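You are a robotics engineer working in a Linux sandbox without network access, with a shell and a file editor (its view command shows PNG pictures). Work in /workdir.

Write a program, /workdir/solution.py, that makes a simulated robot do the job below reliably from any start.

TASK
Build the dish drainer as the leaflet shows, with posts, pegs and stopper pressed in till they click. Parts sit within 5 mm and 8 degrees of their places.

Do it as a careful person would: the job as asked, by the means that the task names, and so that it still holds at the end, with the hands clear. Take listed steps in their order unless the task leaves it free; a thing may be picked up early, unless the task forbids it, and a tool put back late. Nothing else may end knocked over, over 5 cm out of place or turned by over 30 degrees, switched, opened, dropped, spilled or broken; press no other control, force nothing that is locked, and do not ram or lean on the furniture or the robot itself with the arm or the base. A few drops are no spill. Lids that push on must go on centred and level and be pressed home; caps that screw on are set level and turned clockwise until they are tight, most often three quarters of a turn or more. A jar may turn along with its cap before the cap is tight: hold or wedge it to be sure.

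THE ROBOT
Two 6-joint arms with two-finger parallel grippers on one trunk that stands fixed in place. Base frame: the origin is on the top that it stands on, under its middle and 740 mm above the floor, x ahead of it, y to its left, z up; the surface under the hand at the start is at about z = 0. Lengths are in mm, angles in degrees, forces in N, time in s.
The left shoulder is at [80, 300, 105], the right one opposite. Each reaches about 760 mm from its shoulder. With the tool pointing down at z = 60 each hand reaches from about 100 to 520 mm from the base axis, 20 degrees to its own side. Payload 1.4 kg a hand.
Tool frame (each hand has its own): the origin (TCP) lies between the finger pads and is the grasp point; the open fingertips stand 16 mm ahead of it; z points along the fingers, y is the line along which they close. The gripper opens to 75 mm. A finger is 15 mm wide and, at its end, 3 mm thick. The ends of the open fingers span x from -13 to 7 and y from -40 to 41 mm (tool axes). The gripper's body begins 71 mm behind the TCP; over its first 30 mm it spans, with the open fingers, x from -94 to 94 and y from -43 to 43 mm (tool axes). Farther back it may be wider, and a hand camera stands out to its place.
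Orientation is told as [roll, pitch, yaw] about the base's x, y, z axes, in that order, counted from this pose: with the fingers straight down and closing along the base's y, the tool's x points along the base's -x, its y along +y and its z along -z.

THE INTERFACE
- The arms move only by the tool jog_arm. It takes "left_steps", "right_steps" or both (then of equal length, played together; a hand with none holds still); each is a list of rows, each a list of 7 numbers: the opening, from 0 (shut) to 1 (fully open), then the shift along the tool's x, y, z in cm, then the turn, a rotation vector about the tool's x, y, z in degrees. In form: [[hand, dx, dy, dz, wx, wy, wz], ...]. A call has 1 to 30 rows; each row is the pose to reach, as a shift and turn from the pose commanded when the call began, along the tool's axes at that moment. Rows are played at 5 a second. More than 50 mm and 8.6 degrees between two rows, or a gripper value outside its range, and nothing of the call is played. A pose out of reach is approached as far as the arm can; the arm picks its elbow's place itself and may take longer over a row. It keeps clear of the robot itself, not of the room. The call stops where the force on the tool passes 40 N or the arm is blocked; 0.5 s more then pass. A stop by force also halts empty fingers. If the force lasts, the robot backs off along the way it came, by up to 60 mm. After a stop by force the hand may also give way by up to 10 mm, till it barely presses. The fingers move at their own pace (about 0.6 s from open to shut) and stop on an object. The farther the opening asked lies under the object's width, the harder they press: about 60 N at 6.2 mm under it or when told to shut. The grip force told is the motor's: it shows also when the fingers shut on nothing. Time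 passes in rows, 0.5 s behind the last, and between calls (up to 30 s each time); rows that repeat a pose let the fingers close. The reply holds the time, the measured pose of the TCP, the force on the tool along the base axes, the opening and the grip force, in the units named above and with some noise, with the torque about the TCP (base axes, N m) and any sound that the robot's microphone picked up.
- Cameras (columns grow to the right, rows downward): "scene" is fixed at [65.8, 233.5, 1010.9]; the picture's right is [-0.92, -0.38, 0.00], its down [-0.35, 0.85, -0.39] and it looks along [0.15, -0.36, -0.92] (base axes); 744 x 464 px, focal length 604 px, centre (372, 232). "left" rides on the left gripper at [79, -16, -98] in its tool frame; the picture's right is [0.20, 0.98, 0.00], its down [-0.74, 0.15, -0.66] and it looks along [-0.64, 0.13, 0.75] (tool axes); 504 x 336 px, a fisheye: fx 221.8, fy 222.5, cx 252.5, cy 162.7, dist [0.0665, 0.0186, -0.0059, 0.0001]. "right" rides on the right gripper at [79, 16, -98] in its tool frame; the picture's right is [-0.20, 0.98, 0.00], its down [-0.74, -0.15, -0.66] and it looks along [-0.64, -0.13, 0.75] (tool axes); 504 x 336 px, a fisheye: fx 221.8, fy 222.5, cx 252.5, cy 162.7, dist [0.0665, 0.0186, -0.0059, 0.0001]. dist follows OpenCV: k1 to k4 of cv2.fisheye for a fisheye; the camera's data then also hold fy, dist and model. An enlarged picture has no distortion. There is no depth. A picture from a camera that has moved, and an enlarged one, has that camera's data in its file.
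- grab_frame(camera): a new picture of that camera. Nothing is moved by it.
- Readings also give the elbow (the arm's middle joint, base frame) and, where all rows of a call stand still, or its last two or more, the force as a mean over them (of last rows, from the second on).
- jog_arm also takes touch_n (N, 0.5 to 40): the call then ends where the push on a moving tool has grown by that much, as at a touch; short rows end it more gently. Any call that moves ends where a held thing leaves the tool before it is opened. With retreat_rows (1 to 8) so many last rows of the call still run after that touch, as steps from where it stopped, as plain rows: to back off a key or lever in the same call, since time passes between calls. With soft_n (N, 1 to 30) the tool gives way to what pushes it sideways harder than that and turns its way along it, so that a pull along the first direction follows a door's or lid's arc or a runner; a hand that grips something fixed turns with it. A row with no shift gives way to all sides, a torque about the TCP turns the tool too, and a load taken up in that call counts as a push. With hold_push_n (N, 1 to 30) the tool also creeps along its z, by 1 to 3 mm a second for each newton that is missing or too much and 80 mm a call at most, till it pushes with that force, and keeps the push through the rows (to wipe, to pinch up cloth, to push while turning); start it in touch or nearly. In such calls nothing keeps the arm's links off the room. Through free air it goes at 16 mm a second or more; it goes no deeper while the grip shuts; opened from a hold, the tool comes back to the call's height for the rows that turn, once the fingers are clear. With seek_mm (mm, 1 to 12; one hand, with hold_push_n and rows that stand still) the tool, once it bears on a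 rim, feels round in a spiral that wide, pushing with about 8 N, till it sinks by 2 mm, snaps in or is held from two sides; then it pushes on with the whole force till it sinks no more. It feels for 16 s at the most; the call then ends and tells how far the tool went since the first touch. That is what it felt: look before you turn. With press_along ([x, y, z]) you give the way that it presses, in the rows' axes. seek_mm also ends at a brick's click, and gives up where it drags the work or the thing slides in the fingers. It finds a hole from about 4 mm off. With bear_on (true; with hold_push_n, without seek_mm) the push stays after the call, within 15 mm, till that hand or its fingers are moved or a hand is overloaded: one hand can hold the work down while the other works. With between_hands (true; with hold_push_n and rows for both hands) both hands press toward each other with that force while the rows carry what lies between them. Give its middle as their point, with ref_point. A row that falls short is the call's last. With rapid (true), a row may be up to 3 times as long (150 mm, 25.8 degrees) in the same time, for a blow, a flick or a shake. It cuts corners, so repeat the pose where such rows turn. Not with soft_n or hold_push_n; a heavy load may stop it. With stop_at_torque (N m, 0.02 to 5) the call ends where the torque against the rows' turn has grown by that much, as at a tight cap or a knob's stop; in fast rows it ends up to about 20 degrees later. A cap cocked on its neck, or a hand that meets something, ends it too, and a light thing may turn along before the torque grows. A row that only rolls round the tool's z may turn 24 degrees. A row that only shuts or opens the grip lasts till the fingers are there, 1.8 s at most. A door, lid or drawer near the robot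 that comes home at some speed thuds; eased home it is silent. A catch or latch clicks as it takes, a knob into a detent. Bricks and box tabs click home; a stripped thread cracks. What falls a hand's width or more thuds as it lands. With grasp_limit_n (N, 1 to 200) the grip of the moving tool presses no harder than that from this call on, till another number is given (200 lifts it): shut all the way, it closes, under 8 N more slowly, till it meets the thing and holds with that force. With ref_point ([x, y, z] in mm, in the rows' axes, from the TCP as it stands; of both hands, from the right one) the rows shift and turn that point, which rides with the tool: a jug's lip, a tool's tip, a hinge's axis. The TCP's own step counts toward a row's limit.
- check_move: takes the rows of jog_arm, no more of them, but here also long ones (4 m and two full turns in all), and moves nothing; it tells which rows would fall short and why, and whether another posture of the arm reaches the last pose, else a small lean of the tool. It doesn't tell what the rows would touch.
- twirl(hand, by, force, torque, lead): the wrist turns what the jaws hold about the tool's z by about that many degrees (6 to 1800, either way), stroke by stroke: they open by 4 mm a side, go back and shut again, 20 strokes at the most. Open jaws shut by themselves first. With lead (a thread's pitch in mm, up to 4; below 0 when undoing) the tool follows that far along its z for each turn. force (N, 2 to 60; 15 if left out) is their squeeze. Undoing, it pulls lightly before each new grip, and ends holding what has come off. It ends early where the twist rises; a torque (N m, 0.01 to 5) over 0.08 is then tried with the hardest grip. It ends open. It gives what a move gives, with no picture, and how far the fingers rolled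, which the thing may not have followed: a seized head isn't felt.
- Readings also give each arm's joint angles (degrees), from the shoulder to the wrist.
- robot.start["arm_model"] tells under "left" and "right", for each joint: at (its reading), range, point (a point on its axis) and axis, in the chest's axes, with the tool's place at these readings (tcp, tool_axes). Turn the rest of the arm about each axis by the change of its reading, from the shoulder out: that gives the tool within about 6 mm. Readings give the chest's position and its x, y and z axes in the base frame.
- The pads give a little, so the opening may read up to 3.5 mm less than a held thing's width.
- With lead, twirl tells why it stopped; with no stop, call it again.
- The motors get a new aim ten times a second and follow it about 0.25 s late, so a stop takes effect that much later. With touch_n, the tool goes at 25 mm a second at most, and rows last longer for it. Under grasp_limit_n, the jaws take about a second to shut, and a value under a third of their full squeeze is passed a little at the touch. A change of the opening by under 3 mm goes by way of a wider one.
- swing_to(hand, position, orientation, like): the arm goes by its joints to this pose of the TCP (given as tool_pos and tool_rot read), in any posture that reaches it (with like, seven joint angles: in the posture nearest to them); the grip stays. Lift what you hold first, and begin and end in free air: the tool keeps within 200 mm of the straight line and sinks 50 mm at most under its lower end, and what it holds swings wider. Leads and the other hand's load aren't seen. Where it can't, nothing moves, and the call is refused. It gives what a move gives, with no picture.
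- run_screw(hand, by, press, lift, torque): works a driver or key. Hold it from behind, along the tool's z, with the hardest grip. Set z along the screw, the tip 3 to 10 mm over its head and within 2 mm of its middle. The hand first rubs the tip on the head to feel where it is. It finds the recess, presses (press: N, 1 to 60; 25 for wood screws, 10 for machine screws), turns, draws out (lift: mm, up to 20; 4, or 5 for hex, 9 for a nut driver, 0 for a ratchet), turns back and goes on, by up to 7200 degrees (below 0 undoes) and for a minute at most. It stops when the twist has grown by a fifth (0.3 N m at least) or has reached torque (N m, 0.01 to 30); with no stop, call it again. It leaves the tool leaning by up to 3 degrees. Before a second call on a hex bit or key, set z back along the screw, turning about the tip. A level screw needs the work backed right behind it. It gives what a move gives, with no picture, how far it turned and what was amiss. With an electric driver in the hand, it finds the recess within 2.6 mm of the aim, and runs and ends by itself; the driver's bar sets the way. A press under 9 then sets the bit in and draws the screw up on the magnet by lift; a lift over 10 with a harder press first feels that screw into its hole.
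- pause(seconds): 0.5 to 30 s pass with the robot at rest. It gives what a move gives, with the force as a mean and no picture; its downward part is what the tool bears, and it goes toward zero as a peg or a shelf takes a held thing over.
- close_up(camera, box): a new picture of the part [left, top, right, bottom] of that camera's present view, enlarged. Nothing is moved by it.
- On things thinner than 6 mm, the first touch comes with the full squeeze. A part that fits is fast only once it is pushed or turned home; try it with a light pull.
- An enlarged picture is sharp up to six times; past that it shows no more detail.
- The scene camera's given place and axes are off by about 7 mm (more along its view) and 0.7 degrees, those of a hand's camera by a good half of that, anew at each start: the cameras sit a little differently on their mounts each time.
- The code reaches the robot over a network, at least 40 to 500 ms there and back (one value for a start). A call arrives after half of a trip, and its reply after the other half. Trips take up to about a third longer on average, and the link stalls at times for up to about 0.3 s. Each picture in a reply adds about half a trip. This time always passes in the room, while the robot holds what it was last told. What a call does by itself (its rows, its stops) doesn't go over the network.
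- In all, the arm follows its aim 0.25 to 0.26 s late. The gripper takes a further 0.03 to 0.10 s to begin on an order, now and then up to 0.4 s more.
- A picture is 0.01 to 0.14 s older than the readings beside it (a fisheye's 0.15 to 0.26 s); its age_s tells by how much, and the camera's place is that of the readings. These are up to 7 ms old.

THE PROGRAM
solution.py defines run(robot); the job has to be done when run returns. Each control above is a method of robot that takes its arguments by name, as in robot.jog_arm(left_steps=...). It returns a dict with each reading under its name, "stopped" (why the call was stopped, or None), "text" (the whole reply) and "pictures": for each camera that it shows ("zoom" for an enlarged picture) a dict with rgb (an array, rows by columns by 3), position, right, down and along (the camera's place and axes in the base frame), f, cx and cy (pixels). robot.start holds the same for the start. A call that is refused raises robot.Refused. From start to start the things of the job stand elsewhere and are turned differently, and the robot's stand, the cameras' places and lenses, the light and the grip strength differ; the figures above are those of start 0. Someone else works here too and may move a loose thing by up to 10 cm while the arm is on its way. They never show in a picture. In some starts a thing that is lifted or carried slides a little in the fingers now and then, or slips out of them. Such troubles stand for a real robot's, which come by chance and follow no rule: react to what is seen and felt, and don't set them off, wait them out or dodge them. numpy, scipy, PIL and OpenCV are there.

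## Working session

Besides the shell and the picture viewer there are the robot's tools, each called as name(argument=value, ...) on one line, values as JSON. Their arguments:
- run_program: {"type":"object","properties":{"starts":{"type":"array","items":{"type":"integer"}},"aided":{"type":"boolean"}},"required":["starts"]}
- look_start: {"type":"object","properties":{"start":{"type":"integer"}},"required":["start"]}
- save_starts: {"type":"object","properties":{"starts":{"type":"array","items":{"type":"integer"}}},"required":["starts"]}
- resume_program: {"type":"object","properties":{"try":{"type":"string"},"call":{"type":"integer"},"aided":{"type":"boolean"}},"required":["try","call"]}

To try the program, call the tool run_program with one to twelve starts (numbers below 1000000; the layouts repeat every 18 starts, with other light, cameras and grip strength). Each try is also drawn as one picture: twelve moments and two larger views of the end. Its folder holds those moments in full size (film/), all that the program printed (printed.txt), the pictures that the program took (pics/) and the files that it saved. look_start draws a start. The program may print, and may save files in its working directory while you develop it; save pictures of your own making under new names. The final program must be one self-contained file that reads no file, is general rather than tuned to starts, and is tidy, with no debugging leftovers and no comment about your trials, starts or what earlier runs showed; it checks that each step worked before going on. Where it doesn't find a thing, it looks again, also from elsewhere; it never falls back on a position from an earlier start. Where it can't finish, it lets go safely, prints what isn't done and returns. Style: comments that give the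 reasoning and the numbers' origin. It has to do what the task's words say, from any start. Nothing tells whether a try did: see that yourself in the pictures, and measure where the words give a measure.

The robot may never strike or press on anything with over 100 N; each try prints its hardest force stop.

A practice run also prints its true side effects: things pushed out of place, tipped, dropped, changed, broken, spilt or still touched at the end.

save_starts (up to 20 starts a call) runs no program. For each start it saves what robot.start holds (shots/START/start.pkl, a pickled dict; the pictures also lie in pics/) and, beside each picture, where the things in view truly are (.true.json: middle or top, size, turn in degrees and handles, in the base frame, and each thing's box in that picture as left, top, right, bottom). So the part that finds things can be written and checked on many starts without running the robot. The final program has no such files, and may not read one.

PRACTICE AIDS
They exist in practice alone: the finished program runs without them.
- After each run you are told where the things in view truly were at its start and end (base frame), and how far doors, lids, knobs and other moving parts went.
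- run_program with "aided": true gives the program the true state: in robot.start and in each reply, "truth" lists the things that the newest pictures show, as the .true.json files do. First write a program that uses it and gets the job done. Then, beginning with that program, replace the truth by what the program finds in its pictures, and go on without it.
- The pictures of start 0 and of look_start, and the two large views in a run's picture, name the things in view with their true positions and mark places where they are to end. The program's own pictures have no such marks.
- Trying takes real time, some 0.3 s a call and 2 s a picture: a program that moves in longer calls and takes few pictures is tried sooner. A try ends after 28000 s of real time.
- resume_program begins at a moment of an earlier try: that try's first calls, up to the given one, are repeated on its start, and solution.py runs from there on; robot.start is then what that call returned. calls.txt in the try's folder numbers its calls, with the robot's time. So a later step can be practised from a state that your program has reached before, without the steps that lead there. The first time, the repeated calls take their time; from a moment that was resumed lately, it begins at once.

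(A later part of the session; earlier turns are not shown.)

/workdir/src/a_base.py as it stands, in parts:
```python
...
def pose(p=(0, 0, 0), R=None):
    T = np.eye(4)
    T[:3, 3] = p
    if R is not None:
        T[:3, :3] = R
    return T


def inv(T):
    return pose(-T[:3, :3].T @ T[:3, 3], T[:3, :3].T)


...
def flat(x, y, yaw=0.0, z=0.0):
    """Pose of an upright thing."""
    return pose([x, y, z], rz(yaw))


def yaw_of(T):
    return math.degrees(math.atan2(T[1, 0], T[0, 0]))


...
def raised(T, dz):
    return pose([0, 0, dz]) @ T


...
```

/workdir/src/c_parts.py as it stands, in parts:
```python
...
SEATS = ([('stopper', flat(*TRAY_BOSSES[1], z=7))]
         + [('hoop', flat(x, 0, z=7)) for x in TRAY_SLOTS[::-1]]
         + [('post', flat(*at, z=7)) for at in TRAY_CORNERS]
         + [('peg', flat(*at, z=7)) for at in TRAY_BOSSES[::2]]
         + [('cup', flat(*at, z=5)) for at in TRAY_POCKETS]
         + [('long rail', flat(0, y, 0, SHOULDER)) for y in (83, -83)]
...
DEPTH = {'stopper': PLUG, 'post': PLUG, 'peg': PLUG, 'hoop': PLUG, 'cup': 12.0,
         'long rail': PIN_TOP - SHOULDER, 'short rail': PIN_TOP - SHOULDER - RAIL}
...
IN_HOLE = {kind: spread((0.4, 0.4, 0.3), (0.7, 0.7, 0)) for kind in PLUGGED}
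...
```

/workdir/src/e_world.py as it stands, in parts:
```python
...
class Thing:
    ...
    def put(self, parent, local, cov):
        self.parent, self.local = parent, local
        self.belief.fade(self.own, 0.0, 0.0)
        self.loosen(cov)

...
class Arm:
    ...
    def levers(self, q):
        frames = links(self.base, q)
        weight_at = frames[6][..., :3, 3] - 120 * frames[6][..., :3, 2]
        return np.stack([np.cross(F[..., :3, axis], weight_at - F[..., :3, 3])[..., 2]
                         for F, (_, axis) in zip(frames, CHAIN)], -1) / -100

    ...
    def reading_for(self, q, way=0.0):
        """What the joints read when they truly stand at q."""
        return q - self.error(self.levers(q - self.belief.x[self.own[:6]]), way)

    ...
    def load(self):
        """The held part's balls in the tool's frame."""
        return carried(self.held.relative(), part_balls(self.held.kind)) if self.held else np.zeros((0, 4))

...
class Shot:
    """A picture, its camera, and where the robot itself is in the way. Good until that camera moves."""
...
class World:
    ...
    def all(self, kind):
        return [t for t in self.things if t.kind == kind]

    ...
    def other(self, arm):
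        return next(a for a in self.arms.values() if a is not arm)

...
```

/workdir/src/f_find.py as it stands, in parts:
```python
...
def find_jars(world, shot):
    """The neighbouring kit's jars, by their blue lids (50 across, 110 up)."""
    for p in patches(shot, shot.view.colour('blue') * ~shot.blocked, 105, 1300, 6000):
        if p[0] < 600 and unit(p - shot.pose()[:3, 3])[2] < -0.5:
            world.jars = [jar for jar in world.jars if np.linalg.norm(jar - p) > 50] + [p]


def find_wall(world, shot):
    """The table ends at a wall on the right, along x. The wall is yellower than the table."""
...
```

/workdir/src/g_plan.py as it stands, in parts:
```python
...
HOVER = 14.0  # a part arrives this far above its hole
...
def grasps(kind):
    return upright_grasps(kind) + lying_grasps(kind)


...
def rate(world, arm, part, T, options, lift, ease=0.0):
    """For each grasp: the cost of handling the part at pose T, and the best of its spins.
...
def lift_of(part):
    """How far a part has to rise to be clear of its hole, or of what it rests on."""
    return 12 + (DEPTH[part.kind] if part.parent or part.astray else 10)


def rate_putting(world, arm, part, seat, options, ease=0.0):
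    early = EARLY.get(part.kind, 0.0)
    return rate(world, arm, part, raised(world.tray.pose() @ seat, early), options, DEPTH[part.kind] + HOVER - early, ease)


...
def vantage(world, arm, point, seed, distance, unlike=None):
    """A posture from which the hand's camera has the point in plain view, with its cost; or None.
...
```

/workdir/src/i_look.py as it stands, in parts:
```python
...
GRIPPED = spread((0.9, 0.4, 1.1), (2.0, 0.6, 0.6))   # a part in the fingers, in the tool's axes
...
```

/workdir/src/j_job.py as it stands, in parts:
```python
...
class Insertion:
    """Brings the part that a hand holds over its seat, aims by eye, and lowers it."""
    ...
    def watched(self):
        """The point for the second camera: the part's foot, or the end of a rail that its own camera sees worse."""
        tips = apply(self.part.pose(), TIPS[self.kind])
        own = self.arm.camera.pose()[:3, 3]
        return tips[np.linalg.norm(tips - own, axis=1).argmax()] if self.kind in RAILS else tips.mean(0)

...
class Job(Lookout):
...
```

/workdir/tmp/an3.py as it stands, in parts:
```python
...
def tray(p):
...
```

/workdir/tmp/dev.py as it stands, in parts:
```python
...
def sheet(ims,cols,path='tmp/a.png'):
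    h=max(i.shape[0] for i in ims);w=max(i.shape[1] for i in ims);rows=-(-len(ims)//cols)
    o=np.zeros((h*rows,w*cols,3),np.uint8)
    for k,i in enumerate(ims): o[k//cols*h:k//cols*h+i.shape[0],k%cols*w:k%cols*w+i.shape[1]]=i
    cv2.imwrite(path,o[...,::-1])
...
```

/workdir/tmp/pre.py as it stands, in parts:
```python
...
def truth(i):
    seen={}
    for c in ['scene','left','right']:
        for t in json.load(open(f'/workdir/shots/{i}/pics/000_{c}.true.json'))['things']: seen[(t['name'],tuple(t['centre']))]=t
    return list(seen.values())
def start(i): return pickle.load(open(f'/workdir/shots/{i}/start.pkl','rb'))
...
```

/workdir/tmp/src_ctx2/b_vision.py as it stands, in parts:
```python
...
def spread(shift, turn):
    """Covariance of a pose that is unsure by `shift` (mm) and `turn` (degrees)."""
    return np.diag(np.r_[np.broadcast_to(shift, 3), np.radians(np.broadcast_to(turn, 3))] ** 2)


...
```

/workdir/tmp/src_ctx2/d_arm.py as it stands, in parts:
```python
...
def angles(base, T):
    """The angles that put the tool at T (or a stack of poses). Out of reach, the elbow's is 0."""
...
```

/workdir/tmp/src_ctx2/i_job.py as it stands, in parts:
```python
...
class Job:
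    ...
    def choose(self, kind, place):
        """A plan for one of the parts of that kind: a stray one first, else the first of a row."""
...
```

```bash
cd /workdir; cat src/j_job.py; cat tmp/t4.py tmp/t5.py; cat tmp/dev.py
```

```text
# ---------------------------------------------------------------- setting a part in

class Insertion:
    """Brings the part that a hand holds over its seat, aims by eye, and lowers it."""

    def __init__(self, job, hand, seat):
        self.job, self.hand, self.seat = job, hand, seat
        self.arm, self.part, self.tray = hand.arm, hand.arm.held, job.world.tray
        self.kind, self.depth = self.part.kind, DEPTH[self.part.kind]
        self.helper = None  # the other hand, once its camera watches too

    def at(self, height):
        """The tool's pose with the part that high above its seat."""
        return raised(self.tray.pose() @ self.seat, height) @ inv(self.part.relative())

    def misses(self):
        """Where each of the part's feet or holes is, seen from its place."""
        return apply(inv(self.tray.pose() @ self.seat) @ self.part.pose(), TIPS[self.kind]) - TIPS[self.kind]

    def height(self):
        return self.misses()[:, 2].max()

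    def doubt(self):
        """By how many mm the sideways misses are unsure."""
        belief, tray, part = self.job.world.belief, self.tray, self.part
        _, J = belief.slope(lambda x: inv(tray.pose(x)) @ part.pose(x), np.union1d(tray.own, part.unknowns()), belief.x)
        return max(math.sqrt(np.trace(moved_to(J @ belief.P @ J.T, pose(-tip))[:2, :2])) for tip in TIPS[self.kind])

    def watched(self):
        """The point for the second camera: the part's foot, or the end of a rail that its own camera sees worse."""
        tips = apply(self.part.pose(), TIPS[self.kind])
        own = self.arm.camera.pose()[:3, 3]
        return tips[np.linalg.norm(tips - own, axis=1).argmax()] if self.kind in RAILS else tips.mean(0)

    def hover(self):
        hand = self.hand
        hand.grasp = hand.grasp.moved(inv(self.part.relative()))
        costs, turns = rate_putting(self.job.world, self.arm, self.part, self.seat, [hand.grasp], ease=3.0)
        log(' put cost', costs)  # dbg
        if not np.isfinite(costs[0]):
            raise Trouble('no room to set in the ' + self.kind)
        self.seat = self.seat @ turns[0]
        self.job.go(hand, angles(self.arm.base, self.at(self.depth + HOVER)))

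    def measure(self, shot, load=True, close=False):
        """Measures the tray and, with `load`, the held part."""
        job, tray = self.job, self.tray
        pins = [post for post in job.world.all('post') if post.home and self.kind in RAILS]
        if job.observe(shot, tray, None if close else STRAYED, pins, 0.4).denies() and shot.arm is self.arm:
            tray.lose()
            raise Trouble('the tray has been moved')
        if load:
            job.observe(shot, self.part, in_hand(SLID, self.part), least=0.4)
        show(job, shot)  # dbg

    def measure_aside(self):
        """One camera is unsure along its line of sight; the other hand's looks across that line."""
        job, other = self.job, self.job.other(self.hand)
        if self.helper:
            shot = job.look(other.name)
        else:
            own = self.arm.camera.pose()[:3, 3]
            shot = job.view(self.watched(), 280.0, [other], own) or job.view(self.watched(), 420.0, [other], own)
        if shot:
            self.helper = other
            self.measure(shot, self.kind in RAILS)
            self.measure(job.zoom(shot, self.watched(), 55), close=True)
        log(' aside', np.round(self.misses(), 1).tolist(), round(self.doubt(), 2), bool(shot))  # dbg

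    def aim(self):
        """Comes down to 4 mm over the rim, again and again till the camera finds it well within the catch."""
        for turn in range(4):
            self.hand.approach(self.at(self.depth + HOVER), self.at(self.depth + 4))
            log(' aim ', np.round(self.misses(), 1).tolist())  # dbg
            # So near the dark hole, the part's own outline is misleading.
            self.measure(self.job.look(self.hand.name), load=False)
            log(' tips', np.round(self.misses(), 1).tolist(), round(self.doubt(), 2))  # dbg
            if np.linalg.norm(self.misses()[:, :2], axis=1).max() < (0.6 + 0.1 * turn) * CATCH[self.kind]:
                break

    def press(self, feel):
        """Pushes a plug, a hoop or a cup in; tells whether it is home."""
        hand, clicks, plugged = self.hand, self.hand.clicks, self.kind in PLUGGED

        def home():
            return hand.clicks > clicks if plugged else self.height() < 4

        def on_rim():
            return not home() and self.height() > self.depth - 5

        hand.push(5, 11)  # lightly at first: a hard push on the rim bends the wrist aside and drags the tray
        log(' pushed', np.round(self.misses(), 1).tolist(), hand.force(), home())  # dbg
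        if feel and on_rim() and self.kind != 'cup':  # a cup would twist in the fingers
            hand.push(8, 10, seek_mm=5)
            log(' sought', np.round(self.misses(), 1).tolist(), hand.force(), home())  # dbg
        for force in (20, 28, 30) if plugged else (8,):
            if not home() and not on_rim():
                hand.push(force, 5)
        return home()

    def thread(self):
        """Lowers a rail onto its two pins; tells whether both went in.

        An end that rests on its pin makes too little force to be felt, so the cameras check.
        """
        self.hand.sink(self.misses()[:, 2].mean() - (self.depth - 12))
        self.arm.set_slack([0.3, 0.3, 0.3, 1.2, 1.2, 1.0])
        self.measure(self.job.look(self.hand.name))
        if self.helper:
            self.measure(self.job.look(self.helper.name))
        misses = self.misses()
        log(' half', np.round(misses, 1).tolist(), self.hand.force())  # dbg
        self.arm.set_slack(Arm.SLACK)
        entered = misses[:, 2].max() < self.depth - 6 and np.abs(misses[:, :2]).max() < 5
        if entered and misses[:, 2].min() > EARLY[self.kind] + 1:
            self.hand.sink(misses[:, 2].min() - EARLY[self.kind])
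        return entered

    def release(self):
        job, hand, part = self.job, self.hand, self.part
        back = hand.grasp.moved(inv(part.relative())).back
        hand.let_go()
        part.put(self.tray, self.seat, CLICKED if self.kind in PLUGGED else IN_HOLE[self.kind])
        part.home = True
        if self.kind not in RAILS:
            hand.anchor()
        hand.line(self.arm.pose() @ pose((0, 0, -back)), rest=0 if self.kind in PLUGGED else 4)
        self.tray.loosen(NUDGED)
        if self.kind not in PLUGGED:  # a click is proof enough
            shot = job.look(hand.name)
            job.observe(shot, self.tray, STRAYED, least=0.4)
            job.verify(shot, part)
            show(job, shot)  # dbg

    def run(self):
        hand, part = self.hand, self.part
        self.hover()
        for attempt in range(4):
            self.tray.loosen(NUDGED)
            part.loosen(in_hand(0.3 * GRIPPED, part))
            self.measure(self.job.look(hand.name))
            log(' tips', np.round(self.misses(), 1).tolist(), round(self.doubt(), 2))  # dbg
            if attempt or self.kind in RAILS or self.doubt() > 0.6 * CATCH[self.kind]:
                self.measure_aside()
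            shift, turn = gap(hand.grasp.G, inv(part.relative()))
            if shift > 8 or turn > 6:  # it has slid, so the hand needs another posture
                self.hover()
                self.measure(self.job.look(hand.name), load=False)
            self.aim()
            home = self.thread() if self.kind in RAILS else self.press(feel=attempt > 0)
            log(' in', np.round(self.misses(), 1).tolist(), hand.force(), home)  # dbg
            if home:
                return self.release()
            hand.anchor()
            hand.line(raised(self.arm.pose(), self.depth + HOVER - min(self.misses()[:, 2].min(), self.depth - 6)))
        raise Trouble('the %s does not go in' % self.kind)


# ---------------------------------------------------------------- the job

class Job(Lookout):
    def loaded(self):
        return next((hand for hand in self.hands.values() if hand.arm.held), None)

    def verify(self, shot, part):
        if self.observe(shot, part, least=0.4).denies():
            part.lose()
            raise Trouble('the %s is not in its seat' % part.kind)

    def sight(self, hand, part):
        """Measures a part that stands in front of the hand, and what it stands in."""
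        shot, board = self.look(hand.name), part.parent
        if isinstance(board, Arm):
            self.correct(shot)
            part.loosen(spread(2.5, 1.0))  # the two arms' errors don't cancel
            self.observe(shot, part, spread(7, 4))
            show(self, shot)  # dbg
            return
        if board:
            board.loosen(NUDGED)
            if self.observe_loose(shot, board, 0.4).denies():
                board.lose()
                raise Trouble('the %s has been moved' % board.kind)
            fit = self.observe(shot, part)
        else:
            part.loosen(level(NUDGED, part.pose()))
            fit = self.observe_loose(shot, part)
        self.review(shot, [part, board], 300)
        show(self, shot)  # dbg
        if not fit.shows():
            part.lose()
        if self.missing():
            raise Trouble('not where it was: ' + ', '.join(t.kind for t in self.missing()))

    def take(self, plan):
        """Picks a part up, or takes it over from the other hand."""
        part, grasp, arm, back = plan.part, plan.grasp, plan.arm, plan.back
        hand, giver = self.hands[arm.name], self.loaded()
        log('PLAN', part.kind, arm.name, round(plan.cost, 1), grasp.G[:3, 3], grasp.G[:3, 2], part.pose()[:3, 3], part.pose()[:3, 2], 'HANDOVER' if giver else '')  # dbg

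        def at(short=0.0):
            return part.pose() @ plan.spin @ grasp.G @ pose((0, 0, -short))

        if giver:
            self.go(giver, plan.giving)
            shot = self.look(giver.name)
            self.correct(shot)
            self.observe(shot, part, in_hand(SLID, part), least=0.4)
            show(self, shot)  # dbg
        hand.grip = grasp.opening
        self.go(hand, angles(arm.base, at(back)))
        for _ in range(3):
            self.sight(hand, part)
            log(' pre', twist(arm.pose(), at(back)) * [1, 1, 1, 57, 57, 57])  # dbg
            shift, turn = gap(arm.pose(), at(back))
            if shift < 7 and turn < 3:
                break
            hand.line(at(back))
        for turn in range(3):
            hand.approach(at(back - 2), at())
            off = twist(arm.pose(), at())
            log(' at', off * [1, 1, 1, 57, 57, 57], hand.force())  # dbg
            if np.abs(off[:3] / [2.5, 1.6, 2.0]).max() < 1 + 0.3 * turn:
                break
        lift = lift_of(part)
        hand.fingers(0.0)
        off = twist(arm.pose(), at())
        log(' shut', arm.opening, off * [1, 1, 1, 57, 57, 57], hand.force())  # dbg
        if not max(grasp.width - 5, 0.6) < arm.opening < grasp.width + 3:  # the pads give by up to 3.5 mm
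            hand.fingers(max(grasp.opening, min(arm.opening + 8, 75)))
            hand.line(at(back), rest=0)
            if not giver:
                part.lose()
            raise Trouble('the fingers missed the ' + part.kind)
        # The pads centre and square what they grip; only a hoop can swing round its tube.
        held = nudged(np.eye(4), off * [1, 0, 1, part.kind == 'hoop', 1, 0]) @ inv(grasp.G)
        part.put(arm, held, moved_to(GRIPPED + 0.15 * SLID * bool(giver or part.astray), inv(held)))
        arm.held, hand.grasp = part, grasp
        if giver:
            giver.let_go()
            giver.line(giver.arm.pose() @ pose((0, 0, -giver.grasp.back - 20)), rest=0)
        else:
            hand.line(raised(arm.pose(), lift), rest=0)

    def choose(self, kind, seat, tried):
        """A plan for one of the parts of that kind: a stray one first, else the first of a row."""
        world = self.world
        parts = [p for p in world.all(kind) if p.known and not p.home]
        loose = [p for p in parts if p.parent in (None, world.tray)]
        if world.occupant(world.tray, seat):  # it has to come out and be pressed in properly
            parts = loose = [world.occupant(world.tray, seat)]
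        rows = [([p], 0, 0.0) for p in parts if p not in loose]
        for group, handovers, ease in [(loose, 0, 0.0), (loose, 2, 0.0), *rows, (parts, 2, 0.0), (parts, 2, 3.0)]:
            plans = [plan_picking(world, p, seat, handovers, ease, tried) for p in group]
            if any(plans):
                plan = min(filter(None, plans), key=lambda option: option.cost)
                tried.append((plan.arm, plan.grasp))
                return plan
        raise Trouble('no way to take the ' + kind)

    def regrasp(self, seat):
        """Passes the held part from hand to hand till it is held so that it can be set in."""
        for _ in range(3):
            hand = self.loaded()
            arm, part = hand.arm, hand.arm.held
            held = hand.grasp.moved(inv(part.relative()))
            if np.isfinite(rate_putting(self.world, arm, part, seat, [held], ease=3.0)[0][0]):
                return
            plan = plan_handover(self.world, arm, held, seat)
            if plan is None:
                raise Trouble('no way to hand over the ' + part.kind)
            self.take(plan)

    def unload(self):
        """Leaves the held part on an empty piece of the table."""
        hand = self.loaded()
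        if hand:
            part, T = hand.arm.held, plan_unloading(self.world, hand.arm)
            if T is None:
                raise Trouble('no room to put down the ' + part.kind)
            self.go(hand, angles(hand.arm.base, raised(T, 50)))
            hand.line(T)
            hand.let_go()
            part.lose()
            hand.withdraw()

    def mount(self, kind, seat):
        """Gets a part of that kind into that seat, and starts over from what it sees whenever a step fails."""
        tried, failures = [], 0  # failures counts those with the part in the hand
        for attempt in range(7):
            try:
                if attempt:
                    for hand in self.hands.values():
                        hand.withdraw()
                if failures >= 2:
                    self.unload()
                shot = self.look('scene')
                self.review(shot)
                show(self, shot)  # dbg
                if self.missing():
                    for hand in self.hands.values():
                        hand.rise(190)
                    self.look_round(self.overview())
                if self.loaded() and self.loaded().arm.held.kind != kind:
                    self.unload()
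                    continue
                if self.world.done(seat):
                    return
                if not self.loaded():
                    self.take(self.choose(kind, seat, tried))
                self.regrasp(seat)
                return Insertion(self, self.loaded(), seat).run()
            except Trouble as why:
                print('%s: %s' % (kind, why))
                log('TROUBLE', why); mark(self, 'trouble')  # dbg
                failures = failures + 1 if self.loaded() else 0

    def inspect(self):
        """Looks from above whether the parts that sit loosely are still in their seats."""
        world = self.world
        shot = self.view(apply(world.tray.pose(), (0, 0, 50)), 340.0)
        if shot and self.observe(shot, world.tray, STRAYED, least=0.4).shows(0.4):
            for part in world.standing_in(world.tray):
                if part.kind not in PLUGGED and self.observe(shot, part, least=0.4).denies():
                    part.lose()
            show(self, shot)  # dbg

    def open_seats(self):
        return [(kind, seat) for kind, seat in SEATS if not self.world.done(seat)]

    def build(self):
        """The leaflet's steps in their order; then once more for what the inspection finds amiss."""
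        carriers = {'long rail': ['post'], 'short rail': ['post', 'long rail']}
        for _ in range(2):
            for kind, seat in self.open_seats():
                if not any(other in carriers.get(kind, []) for other, _ in self.open_seats()):
                    self.mount(kind, seat)
                    mark(self, 'done %d %s' % ([s is seat or gap(s, seat)[0] < 1 for _, s in SEATS].index(True), kind))  # dbg
            if self.world.tray.known:
                self.inspect()
            if not self.open_seats():
                break

    def finish(self):
        """Leaves the hands empty and well above the work."""
        if self.loaded():
            self.loaded().withdraw()
            self.unload()
        for hand in self.hands.values():
            hand.rise(190)


def run(robot):
    job = Job(robot)
    for step in (job.survey, job.build, job.finish):
        try:
            step()
        except Trouble as why:
            print('Stopped:', why)
    undone = [kind for kind, _ in job.open_seats()]
    print('Not mounted: ' + ', '.join(undone) if undone else 'The dish drainer is built.')
exec(open('/workdir/tmp/pre.py').read())
import time
L=pickle.load(open('tmp/layouts.pkl','rb'))
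def world_of(i):
    w=World(start(i)); l=L[i]
    for t,T in zip(w.things,l['things']):
        if T is not None: t.put(None,T,spread(1,.2))
    st=w.all('stopper')[0]
    if not st.known: st.put(None,flat(*{12:(430,235),16:(150,-265),1:(200,100),2:(150,-60),5:(100,-230),6:(150,-200)}[i]),spread(1,.2))
    w.wall=l['wall']; x0=268 if i in(3,4,5,17) else 322; w.jars=[np.array([x0+86*k,w.wall+790,105]) for k in range(3)]
    return w
SEATS=[('stopper',flat(51,0,z=7))]+[('hoop',flat(x,0,z=5)) for x in TRAY_SLOTS[::-1]]+[('post',flat(*c,z=7)) for c in TRAY_CORNERS]+[('peg',flat(51,y,z=7)) for y in (48,-48)]+[('cup',flat(*c,z=4)) for c in TRAY_POCKETS]+[('long rail',flat(0,y,z=61)) for y in (83,-83)]+[('short rail',flat(x,0,90,75)) for x in (143,-143)]
if __name__=='__main__':
  for i in map(int,sys.argv[1:]) if sys.argv[1:] else range(18):
    w=world_of(i); out=[]; t0=time.time()
    for kind,S in SEATS:
        left=[p for p in w.all(kind) if p.parent is not w.tray]
        if kind in('hoop','post','peg'): left=left[:1]
        plans=[(plan_transfer(w,p,p.pose(),w.tray.pose()@S,(LIFTS.get(kind,24),LIFTS.get(kind,45))),p) for p in left]
        ok=[x for x in plans if x[0]]
        if ok:
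            pl,p=min(ok,key=lambda x:x[0].cost); lean=math.degrees(math.acos(min(1,-pl.grasp.G[2,2])))
            out.append('%s%s%.0f/%.0f'%(kind[:2],pl.arm.name[0].upper(),lean,pl.cost))
        else: p=left[0]; out.append(kind[:2]+'-----')
        p.put(w.tray,S,IN_HOLE)
    print(i,' '.join(out),round(time.time()-t0),flush=True)
# regression of the finder on the start scene pictures
exec(open('/workdir/tmp/pre.py').read())
log=lambda *a:None
import time
names={'tray':'drip tray','cup':'cutlery cup','long rail':'long rail','short rail':'short rail','hoop':'plate hoop','post':'corner post'}
for i in map(int,sys.argv[1:]) if sys.argv[1:] else range(18):
    s=start(i); rb=types.SimpleNamespace(start=s); job=Job(rb); w=job.world; t0=time.time()
    sh=Shot(w,'scene',s['pictures']['scene']); find_wall(w,sh); job.take_stock(sh); T=truth(i); bad=[]
    for t in w.known():
        if t.kind in names:
            d=min([np.linalg.norm(np.array(x['centre'][:2])-t.pose()[:2,3]) for x in T if x['name']==names[t.kind]]+[999])
            if d>35: bad.append((t.kind,round(d)))
    st=w.all('stopper')[0]
    print(i,'missing',job.missing(),'far',bad,'stopper',st.known and st.pose()[:2,3],'wall',w.wall,round(time.time()-t0,1),flush=True)
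import pickle,os,sys,glob,json
np.set_printoptions(precision=2,suppress=True,linewidth=200)
def overlay(view,body,T,others=(),blocked=None,s=2,img=None,col=None):
    X,tan,kind=edge_points(view,body,T,others,blocked)
    if img is None: img=cv2.resize(view.rgb,None,fx=s,fy=s,interpolation=cv2.INTER_CUBIC)
    if len(X)==0: return img
    uv,n=edge_pixels(view,T,X,tan); off,p=find_edges(view,uv,n,kind,2)
    for a,o,pp in zip(uv,off,p):
        c=col or ((0,255,0) if abs(o)<0.9 and pp>0.03 else (255,0,0))
        cv2.circle(img,tuple(np.round(((a+0.5)*s-0.5)*16).astype(int)),12,c,-1,cv2.LINE_AA,4)
    return img
def sheet(ims,cols,path='tmp/a.png'):
    h=max(i.shape[0] for i in ims);w=max(i.shape[1] for i in ims);rows=-(-len(ims)//cols)
    o=np.zeros((h*rows,w*cols,3),np.uint8)
    for k,i in enumerate(ims): o[k//cols*h:k//cols*h+i.shape[0],k%cols*w:k%cols*w+i.shape[1]]=i
    cv2.imwrite(path,o[...,::-1])
from scipy.spatial import cKDTree
def fit_params(build,P,free,obs,iters=(6,5,4,3,2,2,2),stiff=0.05,verbose=True):
    """obs: list of dict(view,T,blocked,others?,cov?)"""
    P00=dict(P);P=dict(P)
    for reach in iters:
        cache={}
        H=np.eye(len(free))*stiff; g=np.array([P00[k]-P[k] for k in free],float)*stiff; keep=[]; hits=[]
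        for o in obs:
            key=o.get('key')
            if key not in cache:
                a=() if key is None else (key,)
                cache[key]=build(P,*a),[build({**P,k:P[k]+0.2},*a) for k in free]
            B,Bs=cache[key]
            v=o['view'];T=o['T']; px=max(v.f[0]/450,1.0) if v.dist is None else 1.0
            X,tan,kind=edge_points(v,B,T,o.get('others',()),o.get('blocked'),most=3000)
            if len(X)<10: continue
            uv,n=edge_pixels(v,T,X,tan); off,pw=find_edges(v,uv,n,kind,reach*px)
            J=np.einsum('ni,nij->nj',n,pixel_rates(v,T,X))
            def dist(Bk):
                X2,t2,k2=edge_points(v,Bk,T,(),None,spacing=0.8,most=10**6)
                u2,n2=edge_pixels(v,T,X2,t2)
                d,i=cKDTree(np.c_[u2,n2*4]).query(np.c_[uv,n*4])
                return ((u2[i]-uv)*n2[i]).sum(1),d
            d0,_=dist(B); D=[dist(Bk) for Bk in Bs]
            K=np.stack([(d-d0)/0.2 for d,_ in D],1); bad=np.max([e for _,e in D],0)>2.5*px+0.5
            w=soft(pw,0.015,0.07)/(1+(off/(0.4*reach*px))**2)**2/px**2*~bad*o.get('w',1)
            c=o.get('cov',spread(30,10)); hold=np.linalg.inv(c+1e-12*np.eye(6)); back=twist(T,o.get('prior',T))
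            A=np.linalg.inv(J.T@(J*w[:,None])+hold); Bm=J.T@(K*w[:,None]); b=J.T@(w*off)+hold@back
            H+=K.T@(K*w[:,None])-Bm.T@A@Bm; g+=K.T@(w*off)-Bm.T@A@b; keep.append((o,A,Bm,b))
            hits.append([(np.abs(off)<0.9*px).mean(),np.sqrt((w*off**2).sum()/w.sum())/px])
        dp=np.linalg.solve(H,g)
        for o,A,Bm,b in keep: o['T']=nudged(o['T'],A@(b-Bm@dp))
        for k,d in zip(free,dp): P[k]+=d
        if verbose: print(reach,np.mean(hits,0),np.abs(dp).max())
    sd=np.sqrt(np.diag(np.linalg.inv(H)))
    print(' '.join('%s=%.2f(%.2f)'%(k,P[k],s) for k,s in zip(free,sd)))
    return P
def log(*a): print(*a)
def draw(world,shot,s=1):
    im=cv2.resize(np.ascontiguousarray(shot.view.rgb),None,fx=s,fy=s,interpolation=cv2.INTER_CUBIC); back=inv(shot.pose())
    for t in world.known():
        T=back@t.pose()
        if T[2,3]>10: overlay(shot.view,Body(t.shape),T,world.hiding(shot,T,extent(t.shape),[t]),shot.blocked,s,im)
    for j in world.jars:
        cv2.polylines(im,[(shot.pixels(ring(28,j[2],at=j[:2]))*s).astype(np.int32)],True,(255,255,0))
    if world.wall: cv2.polylines(im,[(shot.pixels(np.linspace([-100,world.wall,0],[650,world.wall,0],20))*s).astype(np.int32)],False,(255,255,0))
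    return im
```

```bash
cd /workdir; cat > tmp/t6.py <<'E'
exec(open('/workdir/tmp/pre.py').read())
log=lambda *a:None
import time
L=pickle.load(open('/workdir/tmp/layouts.pkl','rb'))
def job_of(i):
    job=Job(types.SimpleNamespace(start=start(i))); w=job.world; l=L[i]
    for t,T in zip(w.things,l['things']):
        if T is not None: t.put(None,T,spread(1,.2))
    st=w.all('stopper')[0]
    if not st.known: st.put(None,flat(*{12:(430,235),16:(150,-265),1:(200,100),2:(150,-60),5:(100,-230),6:(150,-200)}[i]),spread(1,.2))
    w.wall=l['wall']; x0=268 if i in(3,4,5,17) else 322; w.jars=[np.array([x0+86*k,w.wall+790,105]) for k in range(3)]
    return job
def setq(arm,q):
    arm.q=arm.reading_for(q); arm.lever=arm.levers(arm.q)
if __name__=='__main__':
  for i in map(int,sys.argv[1:]) if sys.argv[1:] else range(18):
    job=job_of(i); w=job.world; out=[]; t0=time.time(); slow=0
    for kind,S in SEATS:
        t1=time.time()
        try:
            pl=job.choose(kind,S,[]); p=pl.part; arm=pl.arm; lean=math.degrees(math.acos(min(1,-pl.grasp.G[2,2])))
            s='%s%s%.0f/%.0f'%(kind[:2],arm.name[0].upper(),lean,pl.cost)
            p.put(arm,inv(pl.grasp.G),GRIPPED); arm.held=p; arm.opening=pl.grasp.width
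            c,turns=rate_putting(w,arm,p,S,[pl.grasp],3.0)
            if np.isfinite(c[0]):
                setq(arm,angles(arm.base,raised(w.tray.pose()@S@turns[0],DEPTH[kind]+HOVER)@pl.grasp.G))
                hand=job.hands[arm.name]; ins=Insertion(job,hand,S@turns[0]); own=arm.camera.pose()[:3,3]
                v=vantage(w,w.other(arm),ins.watched(),1,280.0,own)
                if v is None:
                    v=vantage(w,w.other(arm),ins.watched(),1,420.0,own); s+='(far)' if v else '(NOVIEW)'
            else: s+='(HO)'
            arm.held=None; arm.opening=75
            out.append(s)
        except Trouble as e: p=[p for p in w.all(kind) if not p.home][0]; out.append(kind[:2]+'-----')
        p.put(w.tray,S,IN_HOLE[kind]); p.home=True; slow=max(slow,time.time()-t1)
    print(i,' '.join(out),round(time.time()-t0),round(slow,1),flush=True)
E
(OMP_NUM_THREADS=1 python3 tmp/t5.py > tmp/t5.out 2>&1 &) ; OMP_NUM_THREADS=1 timeout 550 python3 tmp/t6.py; cat tmp/t5.out
```

```text
0 stR10/0 hoR10/1 hoR10/2 hoR10/2 hoR20/2 hoR20/3 hoR18/4 poR28/1 poR28/1 poL20/0 poL20/0 peR42/3 peL35/2 cuR12/1 cuR12/2 loR35/4 loR12/1 shR24/7 shL12/1 11 2.1
1 stR10/0 hoR18/1 hoR10/2 hoR20/3 hoR20/3 hoR20/3 hoR18/4 poR28/1 poR35/2 poL20/0 poL20/0 peR50/4 peL35/2 cuR24/3 cuR35/4 loR35/5 loR12/1 shR24/7 shL12/1 8 1.5
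2 stR10/0(far) hoR20/1(far) hoR20/2(far) hoR20/2(far) hoR20/2 hoR30/3 hoR18/3 poR20/1(far) poR28/1 poR28/1(far) poL28/1 peR42/3(far) peR42/3 cuR24/2(far) cuR0/3(far) loR30/5(far) loR0/2 shR24/7(far) shR12/1(far) 9 1.4
3 stR10/0(far) hoR10/0(far) hoR10/1(far) hoR10/1(far) hoR20/2(far) hoR20/2 hoR20/3 poR20/0(NOVIEW) poR10/0(far) poR10/0(far) poR20/0 peR20/0(far) peR20/0(far) cuR12/1(NOVIEW) cuR45/27(HO) loR15/3(far) loR0/2(NOVIEW) shR24/7(NOVIEW) shR12/1(far) 11 2.0
4 stR10/0(far) hoR25/1(far) hoR20/1(far) hoR20/1(far) hoR20/2(far) hoR20/2(far) hoR20/2(far) poR28/1(NOVIEW) poR28/1(NOVIEW) poR28/2(far) poR35/3 peR20/0(NOVIEW) peR28/1(far) cuR12/1(NOVIEW) cuR12/2(NOVIEW) loR15/3(far) loR0/2(NOVIEW) shR24/7(NOVIEW) shR0/1(far) 9 1.8
5 stR10/5(far) hoR20/1(far) hoR20/2 hoR20/2 hoR20/2 hoR20/2 hoR20/2 poR20/0(far) poR20/0(far) poR20/0(far) poR28/1 peR28/1(far) peR35/2 cuR12/2(far) cuR12/5(far) loR15/4(far) loR0/2 shR24/7(far) shR12/1(far) 10 1.9
6 stR10/0(far) hoR10/1(far) hoR20/2(far) hoR20/2(far) hoR30/3(far) hoR25/4(far) hoR25/4(far) poR20/0(NOVIEW) poR10/0(far) poR20/0(far) poR28/1 peR20/0(far) peR20/1(far) cuR24/2(far) cuR12/2(far) loR15/6(far) loR0/2(NOVIEW) shR24/6(NOVIEW) shR12/1(far) 10 1.4
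7 stR20/3(far) hoR10/0(far) hoR10/2(far) hoR10/2(far) hoR20/2(far) hoR20/3 hoR15/3(far) poR20/1(far) poR20/1(far) poR20/1 poL20/0 peR28/1(far) peR28/1 cuR24/2(far) cuR45/30(HO) loR15/4(far) loR0/2 shR24/7(far) shR12/1(far) 11 2.1
8 stL28/8 hoR20/1 hoR20/2 hoR20/2 hoR20/2 hoR20/3 hoR18/4 poR50/6 poL35/3(NOVIEW) poL28/1 poL28/2 peL35/3 peL28/1 cuR12/2 cuR12/5 loR35/4 loR12/1 shR45/11 shL12/1 9 2.0
9 stR10/0(far) hoR20/1(far) hoR20/2(far) hoR10/1(far) hoR10/1(far) hoR10/2 hoR20/2(far) poR20/1(far) poR20/1(far) poR20/1(far) poL20/0 peR28/1(far) peR35/2 cuR0/3(far) cuR0/3(far) loR30/5(far) loR12/2 shR24/7(far) shR12/1 11 2.0
10 stR10/0 hoR18/1 hoR10/3 hoR18/4 hoR18/4 hoR18/4 hoR18/4 poR35/2 poL35/2(NOVIEW) poL20/0 poL20/0 peL35/2 peL28/1 cuR12/2 cuR12/2 loL35/4 loR12/1 shR35/7 sh----- 11 2.3
11 stR10/0(far) hoR10/0(far) hoR10/1(far) hoR20/2(far) hoR20/2(far) hoR30/3(far) hoR18/3(far) poR20/1(NOVIEW) poR20/1(far) poR20/1(far) poR35/2 peR20/0(far) peR20/0(far) cuR12/2(far) cuR35/3(far) loR30/7(NOVIEW) loR0/2 shR24/6(NOVIEW) shR24/2(far) 9 1.2
12 st----- hoR10/1 hoR10/2 hoR10/2 hoR10/3 hoR20/3 hoR20/3 poR28/1 poR28/1 poL20/0 poL20/0 peL42/3 peL28/1 cuR12/1 cuR0/2 loR24/2 loR12/1 shR24/7 shL12/1 13 2.3
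13 stR10/0(far) hoR10/0(far) hoR10/1(far) hoR20/2(far) hoR20/2(far) hoR30/3 hoR18/3 poR20/1(NOVIEW) poR20/1(NOVIEW) poR20/0(far) poR20/1 peR20/0(far) peR20/0(far) cuR45/6(far) cuR35/14(far) loR15/4(far) loR0/2(NOVIEW) shR24/7(NOVIEW) shR12/1(far) 10 1.5
14 stR20/1 hoR18/1 hoR20/3 hoR20/3 hoR18/4 hoR18/4 hoR25/5 poR35/2 poL35/2 poL20/0 poL20/0 peL35/2 peL20/0 cuR0/3 cuR0/4 loR35/4 loR12/1 shR35/7 shL12/1 9 1.7
15 stR10/0(far) hoR30/1(far) hoR20/2(far) hoR20/2(far) hoR20/2(far) hoR30/3(far) hoR30/3(far) poR20/0(NOVIEW) poR20/0(NOVIEW) poR20/0(far) poR20/0 peR20/1(far) peR28/1(far) cuR12/2(far) cuR12/2(far) loR15/7(NOVIEW) loR0/2 shR24/7(NOVIEW) shR12/2(far) 8 1.0
16 stR10/3(far) hoR20/1(far) hoR20/2(far) hoR20/2(far) hoR30/3(far) hoR25/4(far) hoR25/5(far) poR20/1(far) poR10/1(far) poR20/1(far) poR20/1 peR20/0(far) peR20/0(far) cuR12/2(far) cuR35/4(far) loR30/6(far) loR0/2 shR24/7(NOVIEW) shR12/3(far) 8 1.0
17 stR42/11(far) hoR20/1(far) hoR20/2 hoR20/2 hoR20/2 hoR20/2 hoR20/2 poR20/1(far) poR20/1(far) poR20/0(far) poL20/0 peR20/0(far) peR28/1 cuR12/1(far) cuR35/4(far) loR15/3(far) loR0/2 shR24/7(far) shR12/1(far) 9 1.8
0 missing [<sol.Thing object at 0x7ff81f2f2be0>] far [('post', 39)] stopper [261.33  83.72] wall -486.0 8.5
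1 missing [<sol.Thing object at 0x7ff81f105a30>, <sol.Thing object at 0x7ff81f105fd0>, <sol.Thing object at 0x7ff81f1060f0>, <sol.Thing object at 0x7ff81f106210>] far [('post', 41)] stopper False wall -492.0 6.7
2 missing [<sol.Thing object at 0x7ff80b769eb0>, <sol.Thing object at 0x7ff80b769f40>, <sol.Thing object at 0x7ff80b769fd0>, <sol.Thing object at 0x7ff80b76a210>] far [('post', 40)] stopper [ 99.   -29.62] wall -616.5 6.7
3 missing [<sol.Thing object at 0x7ff81f105b50>, <sol.Thing object at 0x7ff81f105c70>] far [('post', 46)] stopper [ 210.55 -152.19] wall -738.0 6.7
4 missing [<sol.Thing object at 0x7ff81f104dd0>, <sol.Thing object at 0x7ff80b76a2a0>, <sol.Thing object at 0x7ff80b769f40>, <sol.Thing object at 0x7ff80b769fd0>, <sol.Thing object at 0x7ff80b76a060>, <sol.Thing object at 0x7ff80b76a0f0>, <sol.Thing object at 0x7ff80b76a330>] far [('post', 40)] stopper False wall -732.0 4.8
5 missing [<sol.Thing object at 0x7ff81f105b50>, <sol.Thing object at 0x7ff81f105d90>, <sol.Thing object at 0x7ff81f105fd0>, <sol.Thing object at 0x7ff81f1060f0>, <sol.Thing object at 0x7ff81f106450>, <sol.Thing object at 0x7ff81f106570>] far [] stopper False wall -666.0 8.2
6 missing [<sol.Thing object at 0x7ff80b76a180>, <sol.Thing object at 0x7ff80b76a210>, <sol.Thing object at 0x7ff80b76a3c0>] far [('post', 43)] stopper False wall -666.0 8.8
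7 missing [<sol.Thing object at 0x7ff81f105d90>, <sol.Thing object at 0x7ff81f105eb0>] far [('post', 44)] stopper [318.11 132.42] wall -586.5 7.3
8 missing [<sol.Thing object at 0x7ff80b76a960>, <sol.Thing object at 0x7ff80b76a210>] far [] stopper [ 464.97 -266.77] wall -426.0 9.4
9 missing [<sol.Thing object at 0x7ff81f105c70>, <sol.Thing object at 0x7ff81f105a30>, <sol.Thing object at 0x7ff81f105eb0>, <sol.Thing object at 0x7ff81f105fd0>, <sol.Thing object at 0x7ff81f1060f0>, <sol.Thing object at 0x7ff81f106450>, <sol.Thing object at 0x7ff81f106960>] far [('post', 56)] stopper False wall -594.0 6.2
10 missing [<sol.Thing object at 0x7ff80b76a330>] far [('post', 42)] stopper [178.48  78.49] wall -448.5 9.6
11 missing [<sol.Thing object at 0x7ff81f105eb0>, <sol.Thing object at 0x7ff81f1060f0>, <sol.Thing object at 0x7ff81f106ba0>] far [('post', 36)] stopper [ 108.66 -156.22] wall -715.5 8.1
12 missing [<sol.Thing object at 0x7ff80b769eb0>, <sol.Thing object at 0x7ff80b76a210>, <sol.Thing object at 0x7ff80b76a570>] far [('post', 44)] stopper False wall -492.0 8.9
13 missing [<sol.Thing object at 0x7ff81f105fd0>, <sol.Thing object at 0x7ff81f1060f0>, <sol.Thing object at 0x7ff81f106450>, <sol.Thing object at 0x7ff81f106de0>] far [('post', 47)] stopper [ 212.32 -261.16] wall -690.0 7.7
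14 missing [<sol.Thing object at 0x7ff80b76a330>, <sol.Thing object at 0x7ff80b76aba0>] far [] stopper [121.   103.99] wall -441.0 9.9
15 missing [<sol.Thing object at 0x7ff81f105fd0>, <sol.Thing object at 0x7ff81f105a30>, <sol.Thing object at 0x7ff81f106450>, <sol.Thing object at 0x7ff81f106690>, <sol.Thing object at 0x7ff81f1068d0>, <sol.Thing object at 0x7ff81f106ba0>, <sol.Thing object at 0x7ff80b76b410>] far [('post', 46)] stopper False wall -703.5 7.1
16 missing [<sol.Thing object at 0x7ff80b76a330>, <sol.Thing object at 0x7ff80b769eb0>, <sol.Thing object at 0x7ff80b769fd0>, <sol.Thing object at 0x7ff80b76a060>, <sol.Thing object at 0x7ff80b76a0f0>, <sol.Thing object at 0x7ff80b76a180>, <sol.Thing object at 0x7ff80b76a720>] far [('post', 44)] stopper False wall -700.5 6.0
17 missing [<sol.Thing object at 0x7ff81f1068d0>, <sol.Thing object at 0x7ff81f106ba0>] far [] stopper [480.41  64.56] wall -672.0 8.6
```

```bash
cd /workdir; cat > tmp/t7.py <<'E'
exec(open('/workdir/tmp/t6.py').read().split("if __name__")[0])
i=int(sys.argv[1]); idx=int(sys.argv[2])
job=job_of(i); w=job.world
print({t.kind+str(k):(t.pose()[:2,3].round().tolist(),round(yaw_of(t.pose()))) for k,t in enumerate(w.things[:11]) if t.known}, w.wall, w.jars)
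for kind,S in SEATS[:idx]:
    try: p=job.choose(kind,S,[]).part
    except Trouble: p=[p for p in w.all(kind) if not p.home][0]
    p.put(w.tray,S,IN_HOLE[kind]); p.home=True
kind,S=SEATS[idx]; opts=grasps(kind)
for p in w.all(kind):
  if p.home: continue
  for arm in w.arms.values():
   for ease in (0,3):
    a=rate(w,arm,p,p.pose(),opts,lift_of(p),ease)[0]; b=rate_putting(w,arm,p,S,opts,ease)[0]
    print(p.pose()[:2,3],arm.name,ease,'pick',np.isfinite(a).sum(),'put',np.isfinite(b).sum(),'both',np.isfinite(a+b).sum(), (a+b).min())
    if ease==0:
      print('  pick',[(opts[k].G[:3,3].round().tolist(),opts[k].G[:3,2].round(1).tolist()) for k in np.argsort(a)[:5] if np.isfinite(a[k])])
      print('  put',[(opts[k].G[:3,3].round().tolist(),opts[k].G[:3,2].round(1).tolist()) for k in np.argsort(b)[:5] if np.isfinite(b[k])])
E
for a in "10 18" "12 0" "3 14" "7 14"; do echo == $a; python3 tmp/t7.py $a; done
```

```text
== 10 18
{'tray0': ([399.0, -71.0], -89), 'leaflet1': ([524.0, -64.0], -1), 'holder2': ([451.0, 204.0], 1), 'rack3': ([470.0, -346.0], 0), 'long rail4': ([223.0, -55.0], -90), 'long rail5': ([267.0, -60.0], -90), 'short rail6': ([354.0, 285.0], 3), 'short rail7': ([406.0, 141.0], -174), 'cup8': ([152.0, -77.0], 1), 'cup9': ([291.0, -383.0], 25), 'stopper10': ([182.0, 83.0], 1)} -447.0 [array([322., 343., 105.]), array([408., 343., 105.]), array([494., 343., 105.])]
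[354. 285.] left 0 pick 0 put 34 both 0 inf
  pick []
  put [([53.0, 0.0, 20.0], [0.4, 0.0, -0.9]), ([-59.0, 0.0, 20.0], [0.2, 0.0, -1.0]), ([39.0, 0.0, 20.0], [0.4, 0.0, -0.9]), ([-45.0, 0.0, 20.0], [0.2, 0.0, -1.0]), ([53.0, 0.0, 20.0], [0.6, 0.0, -0.8])]
[354. 285.] left 3 pick 0 put 37 both 0 inf
[354. 285.] right 0 pick 0 put 19 both 0 inf
  pick []
  put [([-59.0, 0.0, 20.0], [0.6, 0.0, -0.8]), ([-45.0, 0.0, 20.0], [0.6, 0.0, -0.8]), ([39.0, 0.0, 20.0], [0.6, 0.0, -0.8]), ([-59.0, 0.0, 20.0], [0.4, 0.0, -0.9]), ([-45.0, 0.0, 20.0], [0.4, 0.0, -0.9])]
[354. 285.] right 3 pick 0 put 21 both 0 inf
== 12 0
{'tray0': ([375.0, -110.0], -97), 'leaflet1': ([541.0, -126.0], 2), 'holder2': ([380.0, 179.0], 0), 'rack3': ([367.0, -374.0], 5), 'long rail4': ([105.0, 22.0], -89), 'long rail5': ([185.0, -38.0], 88), 'short rail6': ([405.0, 94.0], -4), 'short rail7': ([396.0, 134.0], 0), 'cup8': ([112.0, -179.0], 26), 'cup9': ([190.0, -394.0], -99), 'stopper10': ([430.0, 235.0], 0)} -495.0 [array([322., 295., 105.]), array([408., 295., 105.]), array([494., 295., 105.])]
[430. 235.] left 0 pick 0 put 4 both 0 inf
  pick []
  put [([0.0, 0.0, 35.0], [0.7, 0.0, -0.7]), ([0.0, 0.0, 35.0], [0.8, 0.0, -0.6]), ([0.0, 0.0, 35.0], [0.6, 0.0, -0.8]), ([0.0, 0.0, 35.0], [0.5, 0.0, -0.9])]
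[430. 235.] left 3 pick 0 put 5 both 0 inf
[430. 235.] right 0 pick 0 put 9 both 0 inf
  pick []
  put [([0.0, 0.0, 35.0], [0.8, 0.0, -0.6]), ([0.0, 0.0, 35.0], [0.7, 0.0, -0.7]), ([0.0, 0.0, 35.0], [0.0, 0.0, -1.0]), ([0.0, 0.0, 35.0], [0.6, 0.0, -0.8]), ([0.0, 0.0, 35.0], [0.2, 0.0, -1.0])]
[430. 235.] right 3 pick 0 put 9 both 0 inf
== 3 14
{'tray0': ([354.0, -351.0], -86), 'leaflet1': ([500.0, -384.0], 0), 'holder2': ([319.0, -55.0], 4), 'rack3': ([348.0, -597.0], 3), 'long rail4': ([181.0, -360.0], -89), 'long rail5': ([217.0, -360.0], -90), 'short rail6': ([-14.0, -210.0], -90), 'short rail7': ([349.0, -130.0], -1), 'cup8': ([96.0, -581.0], 134), 'cup9': ([315.0, -706.0], 88), 'stopper10': ([209.0, -151.0], 1)} -744.0 [array([268.,  46., 105.]), array([354.,  46., 105.]), array([440.,  46., 105.])]
[ 315. -706.] left 0 pick 0 put 0 both 0 inf
  pick []
  put []
[ 315. -706.] left 3 pick 0 put 0 both 0 inf
[ 315. -706.] right 0 pick 3 put 20 both 0 inf
  pick [([0.0, -26.0, 79.0], [0.7, 0.0, -0.7]), ([0.0, 0.0, 74.0], [0.7, 0.0, -0.7]), ([0.0, 26.0, 79.0], [0.7, 0.0, -0.7])]
  put [([22.0, -0.0, 79.0], [0.0, 0.2, -1.0]), ([22.0, -0.0, 79.0], [0.0, 0.4, -0.9]), ([0.0, -26.0, 79.0], [0.2, 0.0, -1.0]), ([22.0, -0.0, 79.0], [0.0, 0.6, -0.8]), ([0.0, -26.0, 79.0], [0.4, 0.0, -0.9])]
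[ 315. -706.] right 3 pick 6 put 30 both 3 7.693684603052903
== 7 14
{'tray0': ([389.0, -220.0], -86), 'leaflet1': ([540.0, -171.0], 2), 'holder2': ([294.0, 81.0], 1), 'rack3': ([406.0, -458.0], 0), 'long rail4': ([240.0, -158.0], 88), 'long rail5': ([171.0, -214.0], 95), 'short rail6': ([410.0, -19.0], -2), 'short rail7': ([386.0, 31.0], -1), 'cup8': ([415.0, -565.0], 111), 'cup9': ([191.0, -487.0], 15), 'stopper10': ([321.0, 128.0], -1)} -592.5 [array([322. , 197.5, 105. ]), array([408. , 197.5, 105. ]), array([494. , 197.5, 105. ])]
[ 415. -565.] left 0 pick 0 put 0 both 0 inf
  pick []
  put []
[ 415. -565.] left 3 pick 0 put 0 both 0 inf
[ 415. -565.] right 0 pick 1 put 20 both 0 inf
  pick [([0.0, 26.0, 79.0], [0.7, 0.0, -0.7])]
  put [([22.0, -0.0, 79.0], [0.0, 0.2, -1.0]), ([22.0, -0.0, 79.0], [0.0, 0.4, -0.9]), ([22.0, -0.0, 79.0], [0.0, 0.6, -0.8]), ([22.0, -0.0, 79.0], [0.0, 0.7, -0.7]), ([22.0, -0.0, 79.0], [0.0, 0.0, -1.0])]
[ 415. -565.] right 3 pick 1 put 31 both 0 inf
```

```bash
cd /workdir; cat > tmp/t8.py <<'E'
exec(open('/workdir/tmp/pre.py').read())
ims=[]
for i in map(int,sys.argv[1:]):
    s=start(i); ims.append(np.asarray(s['pictures']['scene']['rgb']))
    w=World(s); sh=Shot(w,'scene',s['pictures']['scene']); find_jars(w,sh); find_wall(w,sh); print(i,w.jars,w.wall)
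    print([(t['name'],t['centre']) for t in truth(i) if t['name'] not in('plate hoop','corner post')])
sheet(ims,2)
E
python3 tmp/t8.py 10 12 3 7
```

```text
  wall -447.0 0.021 32
10 [] -448.5
[('drip tray', [399.0, -71.0, 11.0]), ('cutlery cup', [152.0, -77.0, 40.0]), ('cutlery cup', [291.0, -383.0, 40.0]), ('long rail', [223.0, -55.0, 7.0]), ('short rail', [354.0, 285.0, 7.0]), ('long rail', [267.0, -60.0, 7.0]), ('short rail', [406.0, 141.0, 7.0])]
  wall -495.0 0.028 63
12 [array([315.86, 286.06, 105.  ])] -492.0
[('drip tray', [375.0, -110.0, 11.0]), ('cutlery cup', [112.0, -179.0, 40.0]), ('cutlery cup', [190.0, -394.0, 40.0]), ('long rail', [105.0, 22.0, 7.0]), ('short rail', [405.0, 94.0, 7.0]), ('long rail', [185.0, -38.0, 7.0]), ('short rail', [396.0, 134.0, 7.0])]
  wall -738.0 0.033 191
3 [array([280.54,  51.16, 105.  ]), array([367.91,  50.46, 105.  ]), array([455.11,  51.6 , 105.  ])] -738.0
[('drip tray', [354.0, -351.0, 11.0]), ('cutlery cup', [96.0, -581.0, 40.0]), ('cutlery cup', [315.0, -706.0, 40.0]), ('long rail', [181.0, -360.0, 7.0]), ('short rail', [-14.0, -210.0, 7.0]), ('long rail', [217.0, -360.0, 7.0]), ('short rail', [349.0, -130.0, 7.0])]
  wall -588.0 0.043 193
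7 [array([313.55, 201.11, 105.  ]), array([398.86, 200.61, 105.  ]), array([484.34, 200.55, 105.  ])] -586.5
[('drip tray', [389.0, -220.0, 11.0]), ('cutlery cup', [415.0, -565.0, 40.0]), ('cutlery cup', [191.0, -487.0, 40.0]), ('long rail', [240.0, -158.0, 7.0]), ('short rail', [410.0, -19.0, 7.0]), ('long rail', [171.0, -214.0, 7.0]), ('short rail', [386.0, 31.0, 7.0])]
```

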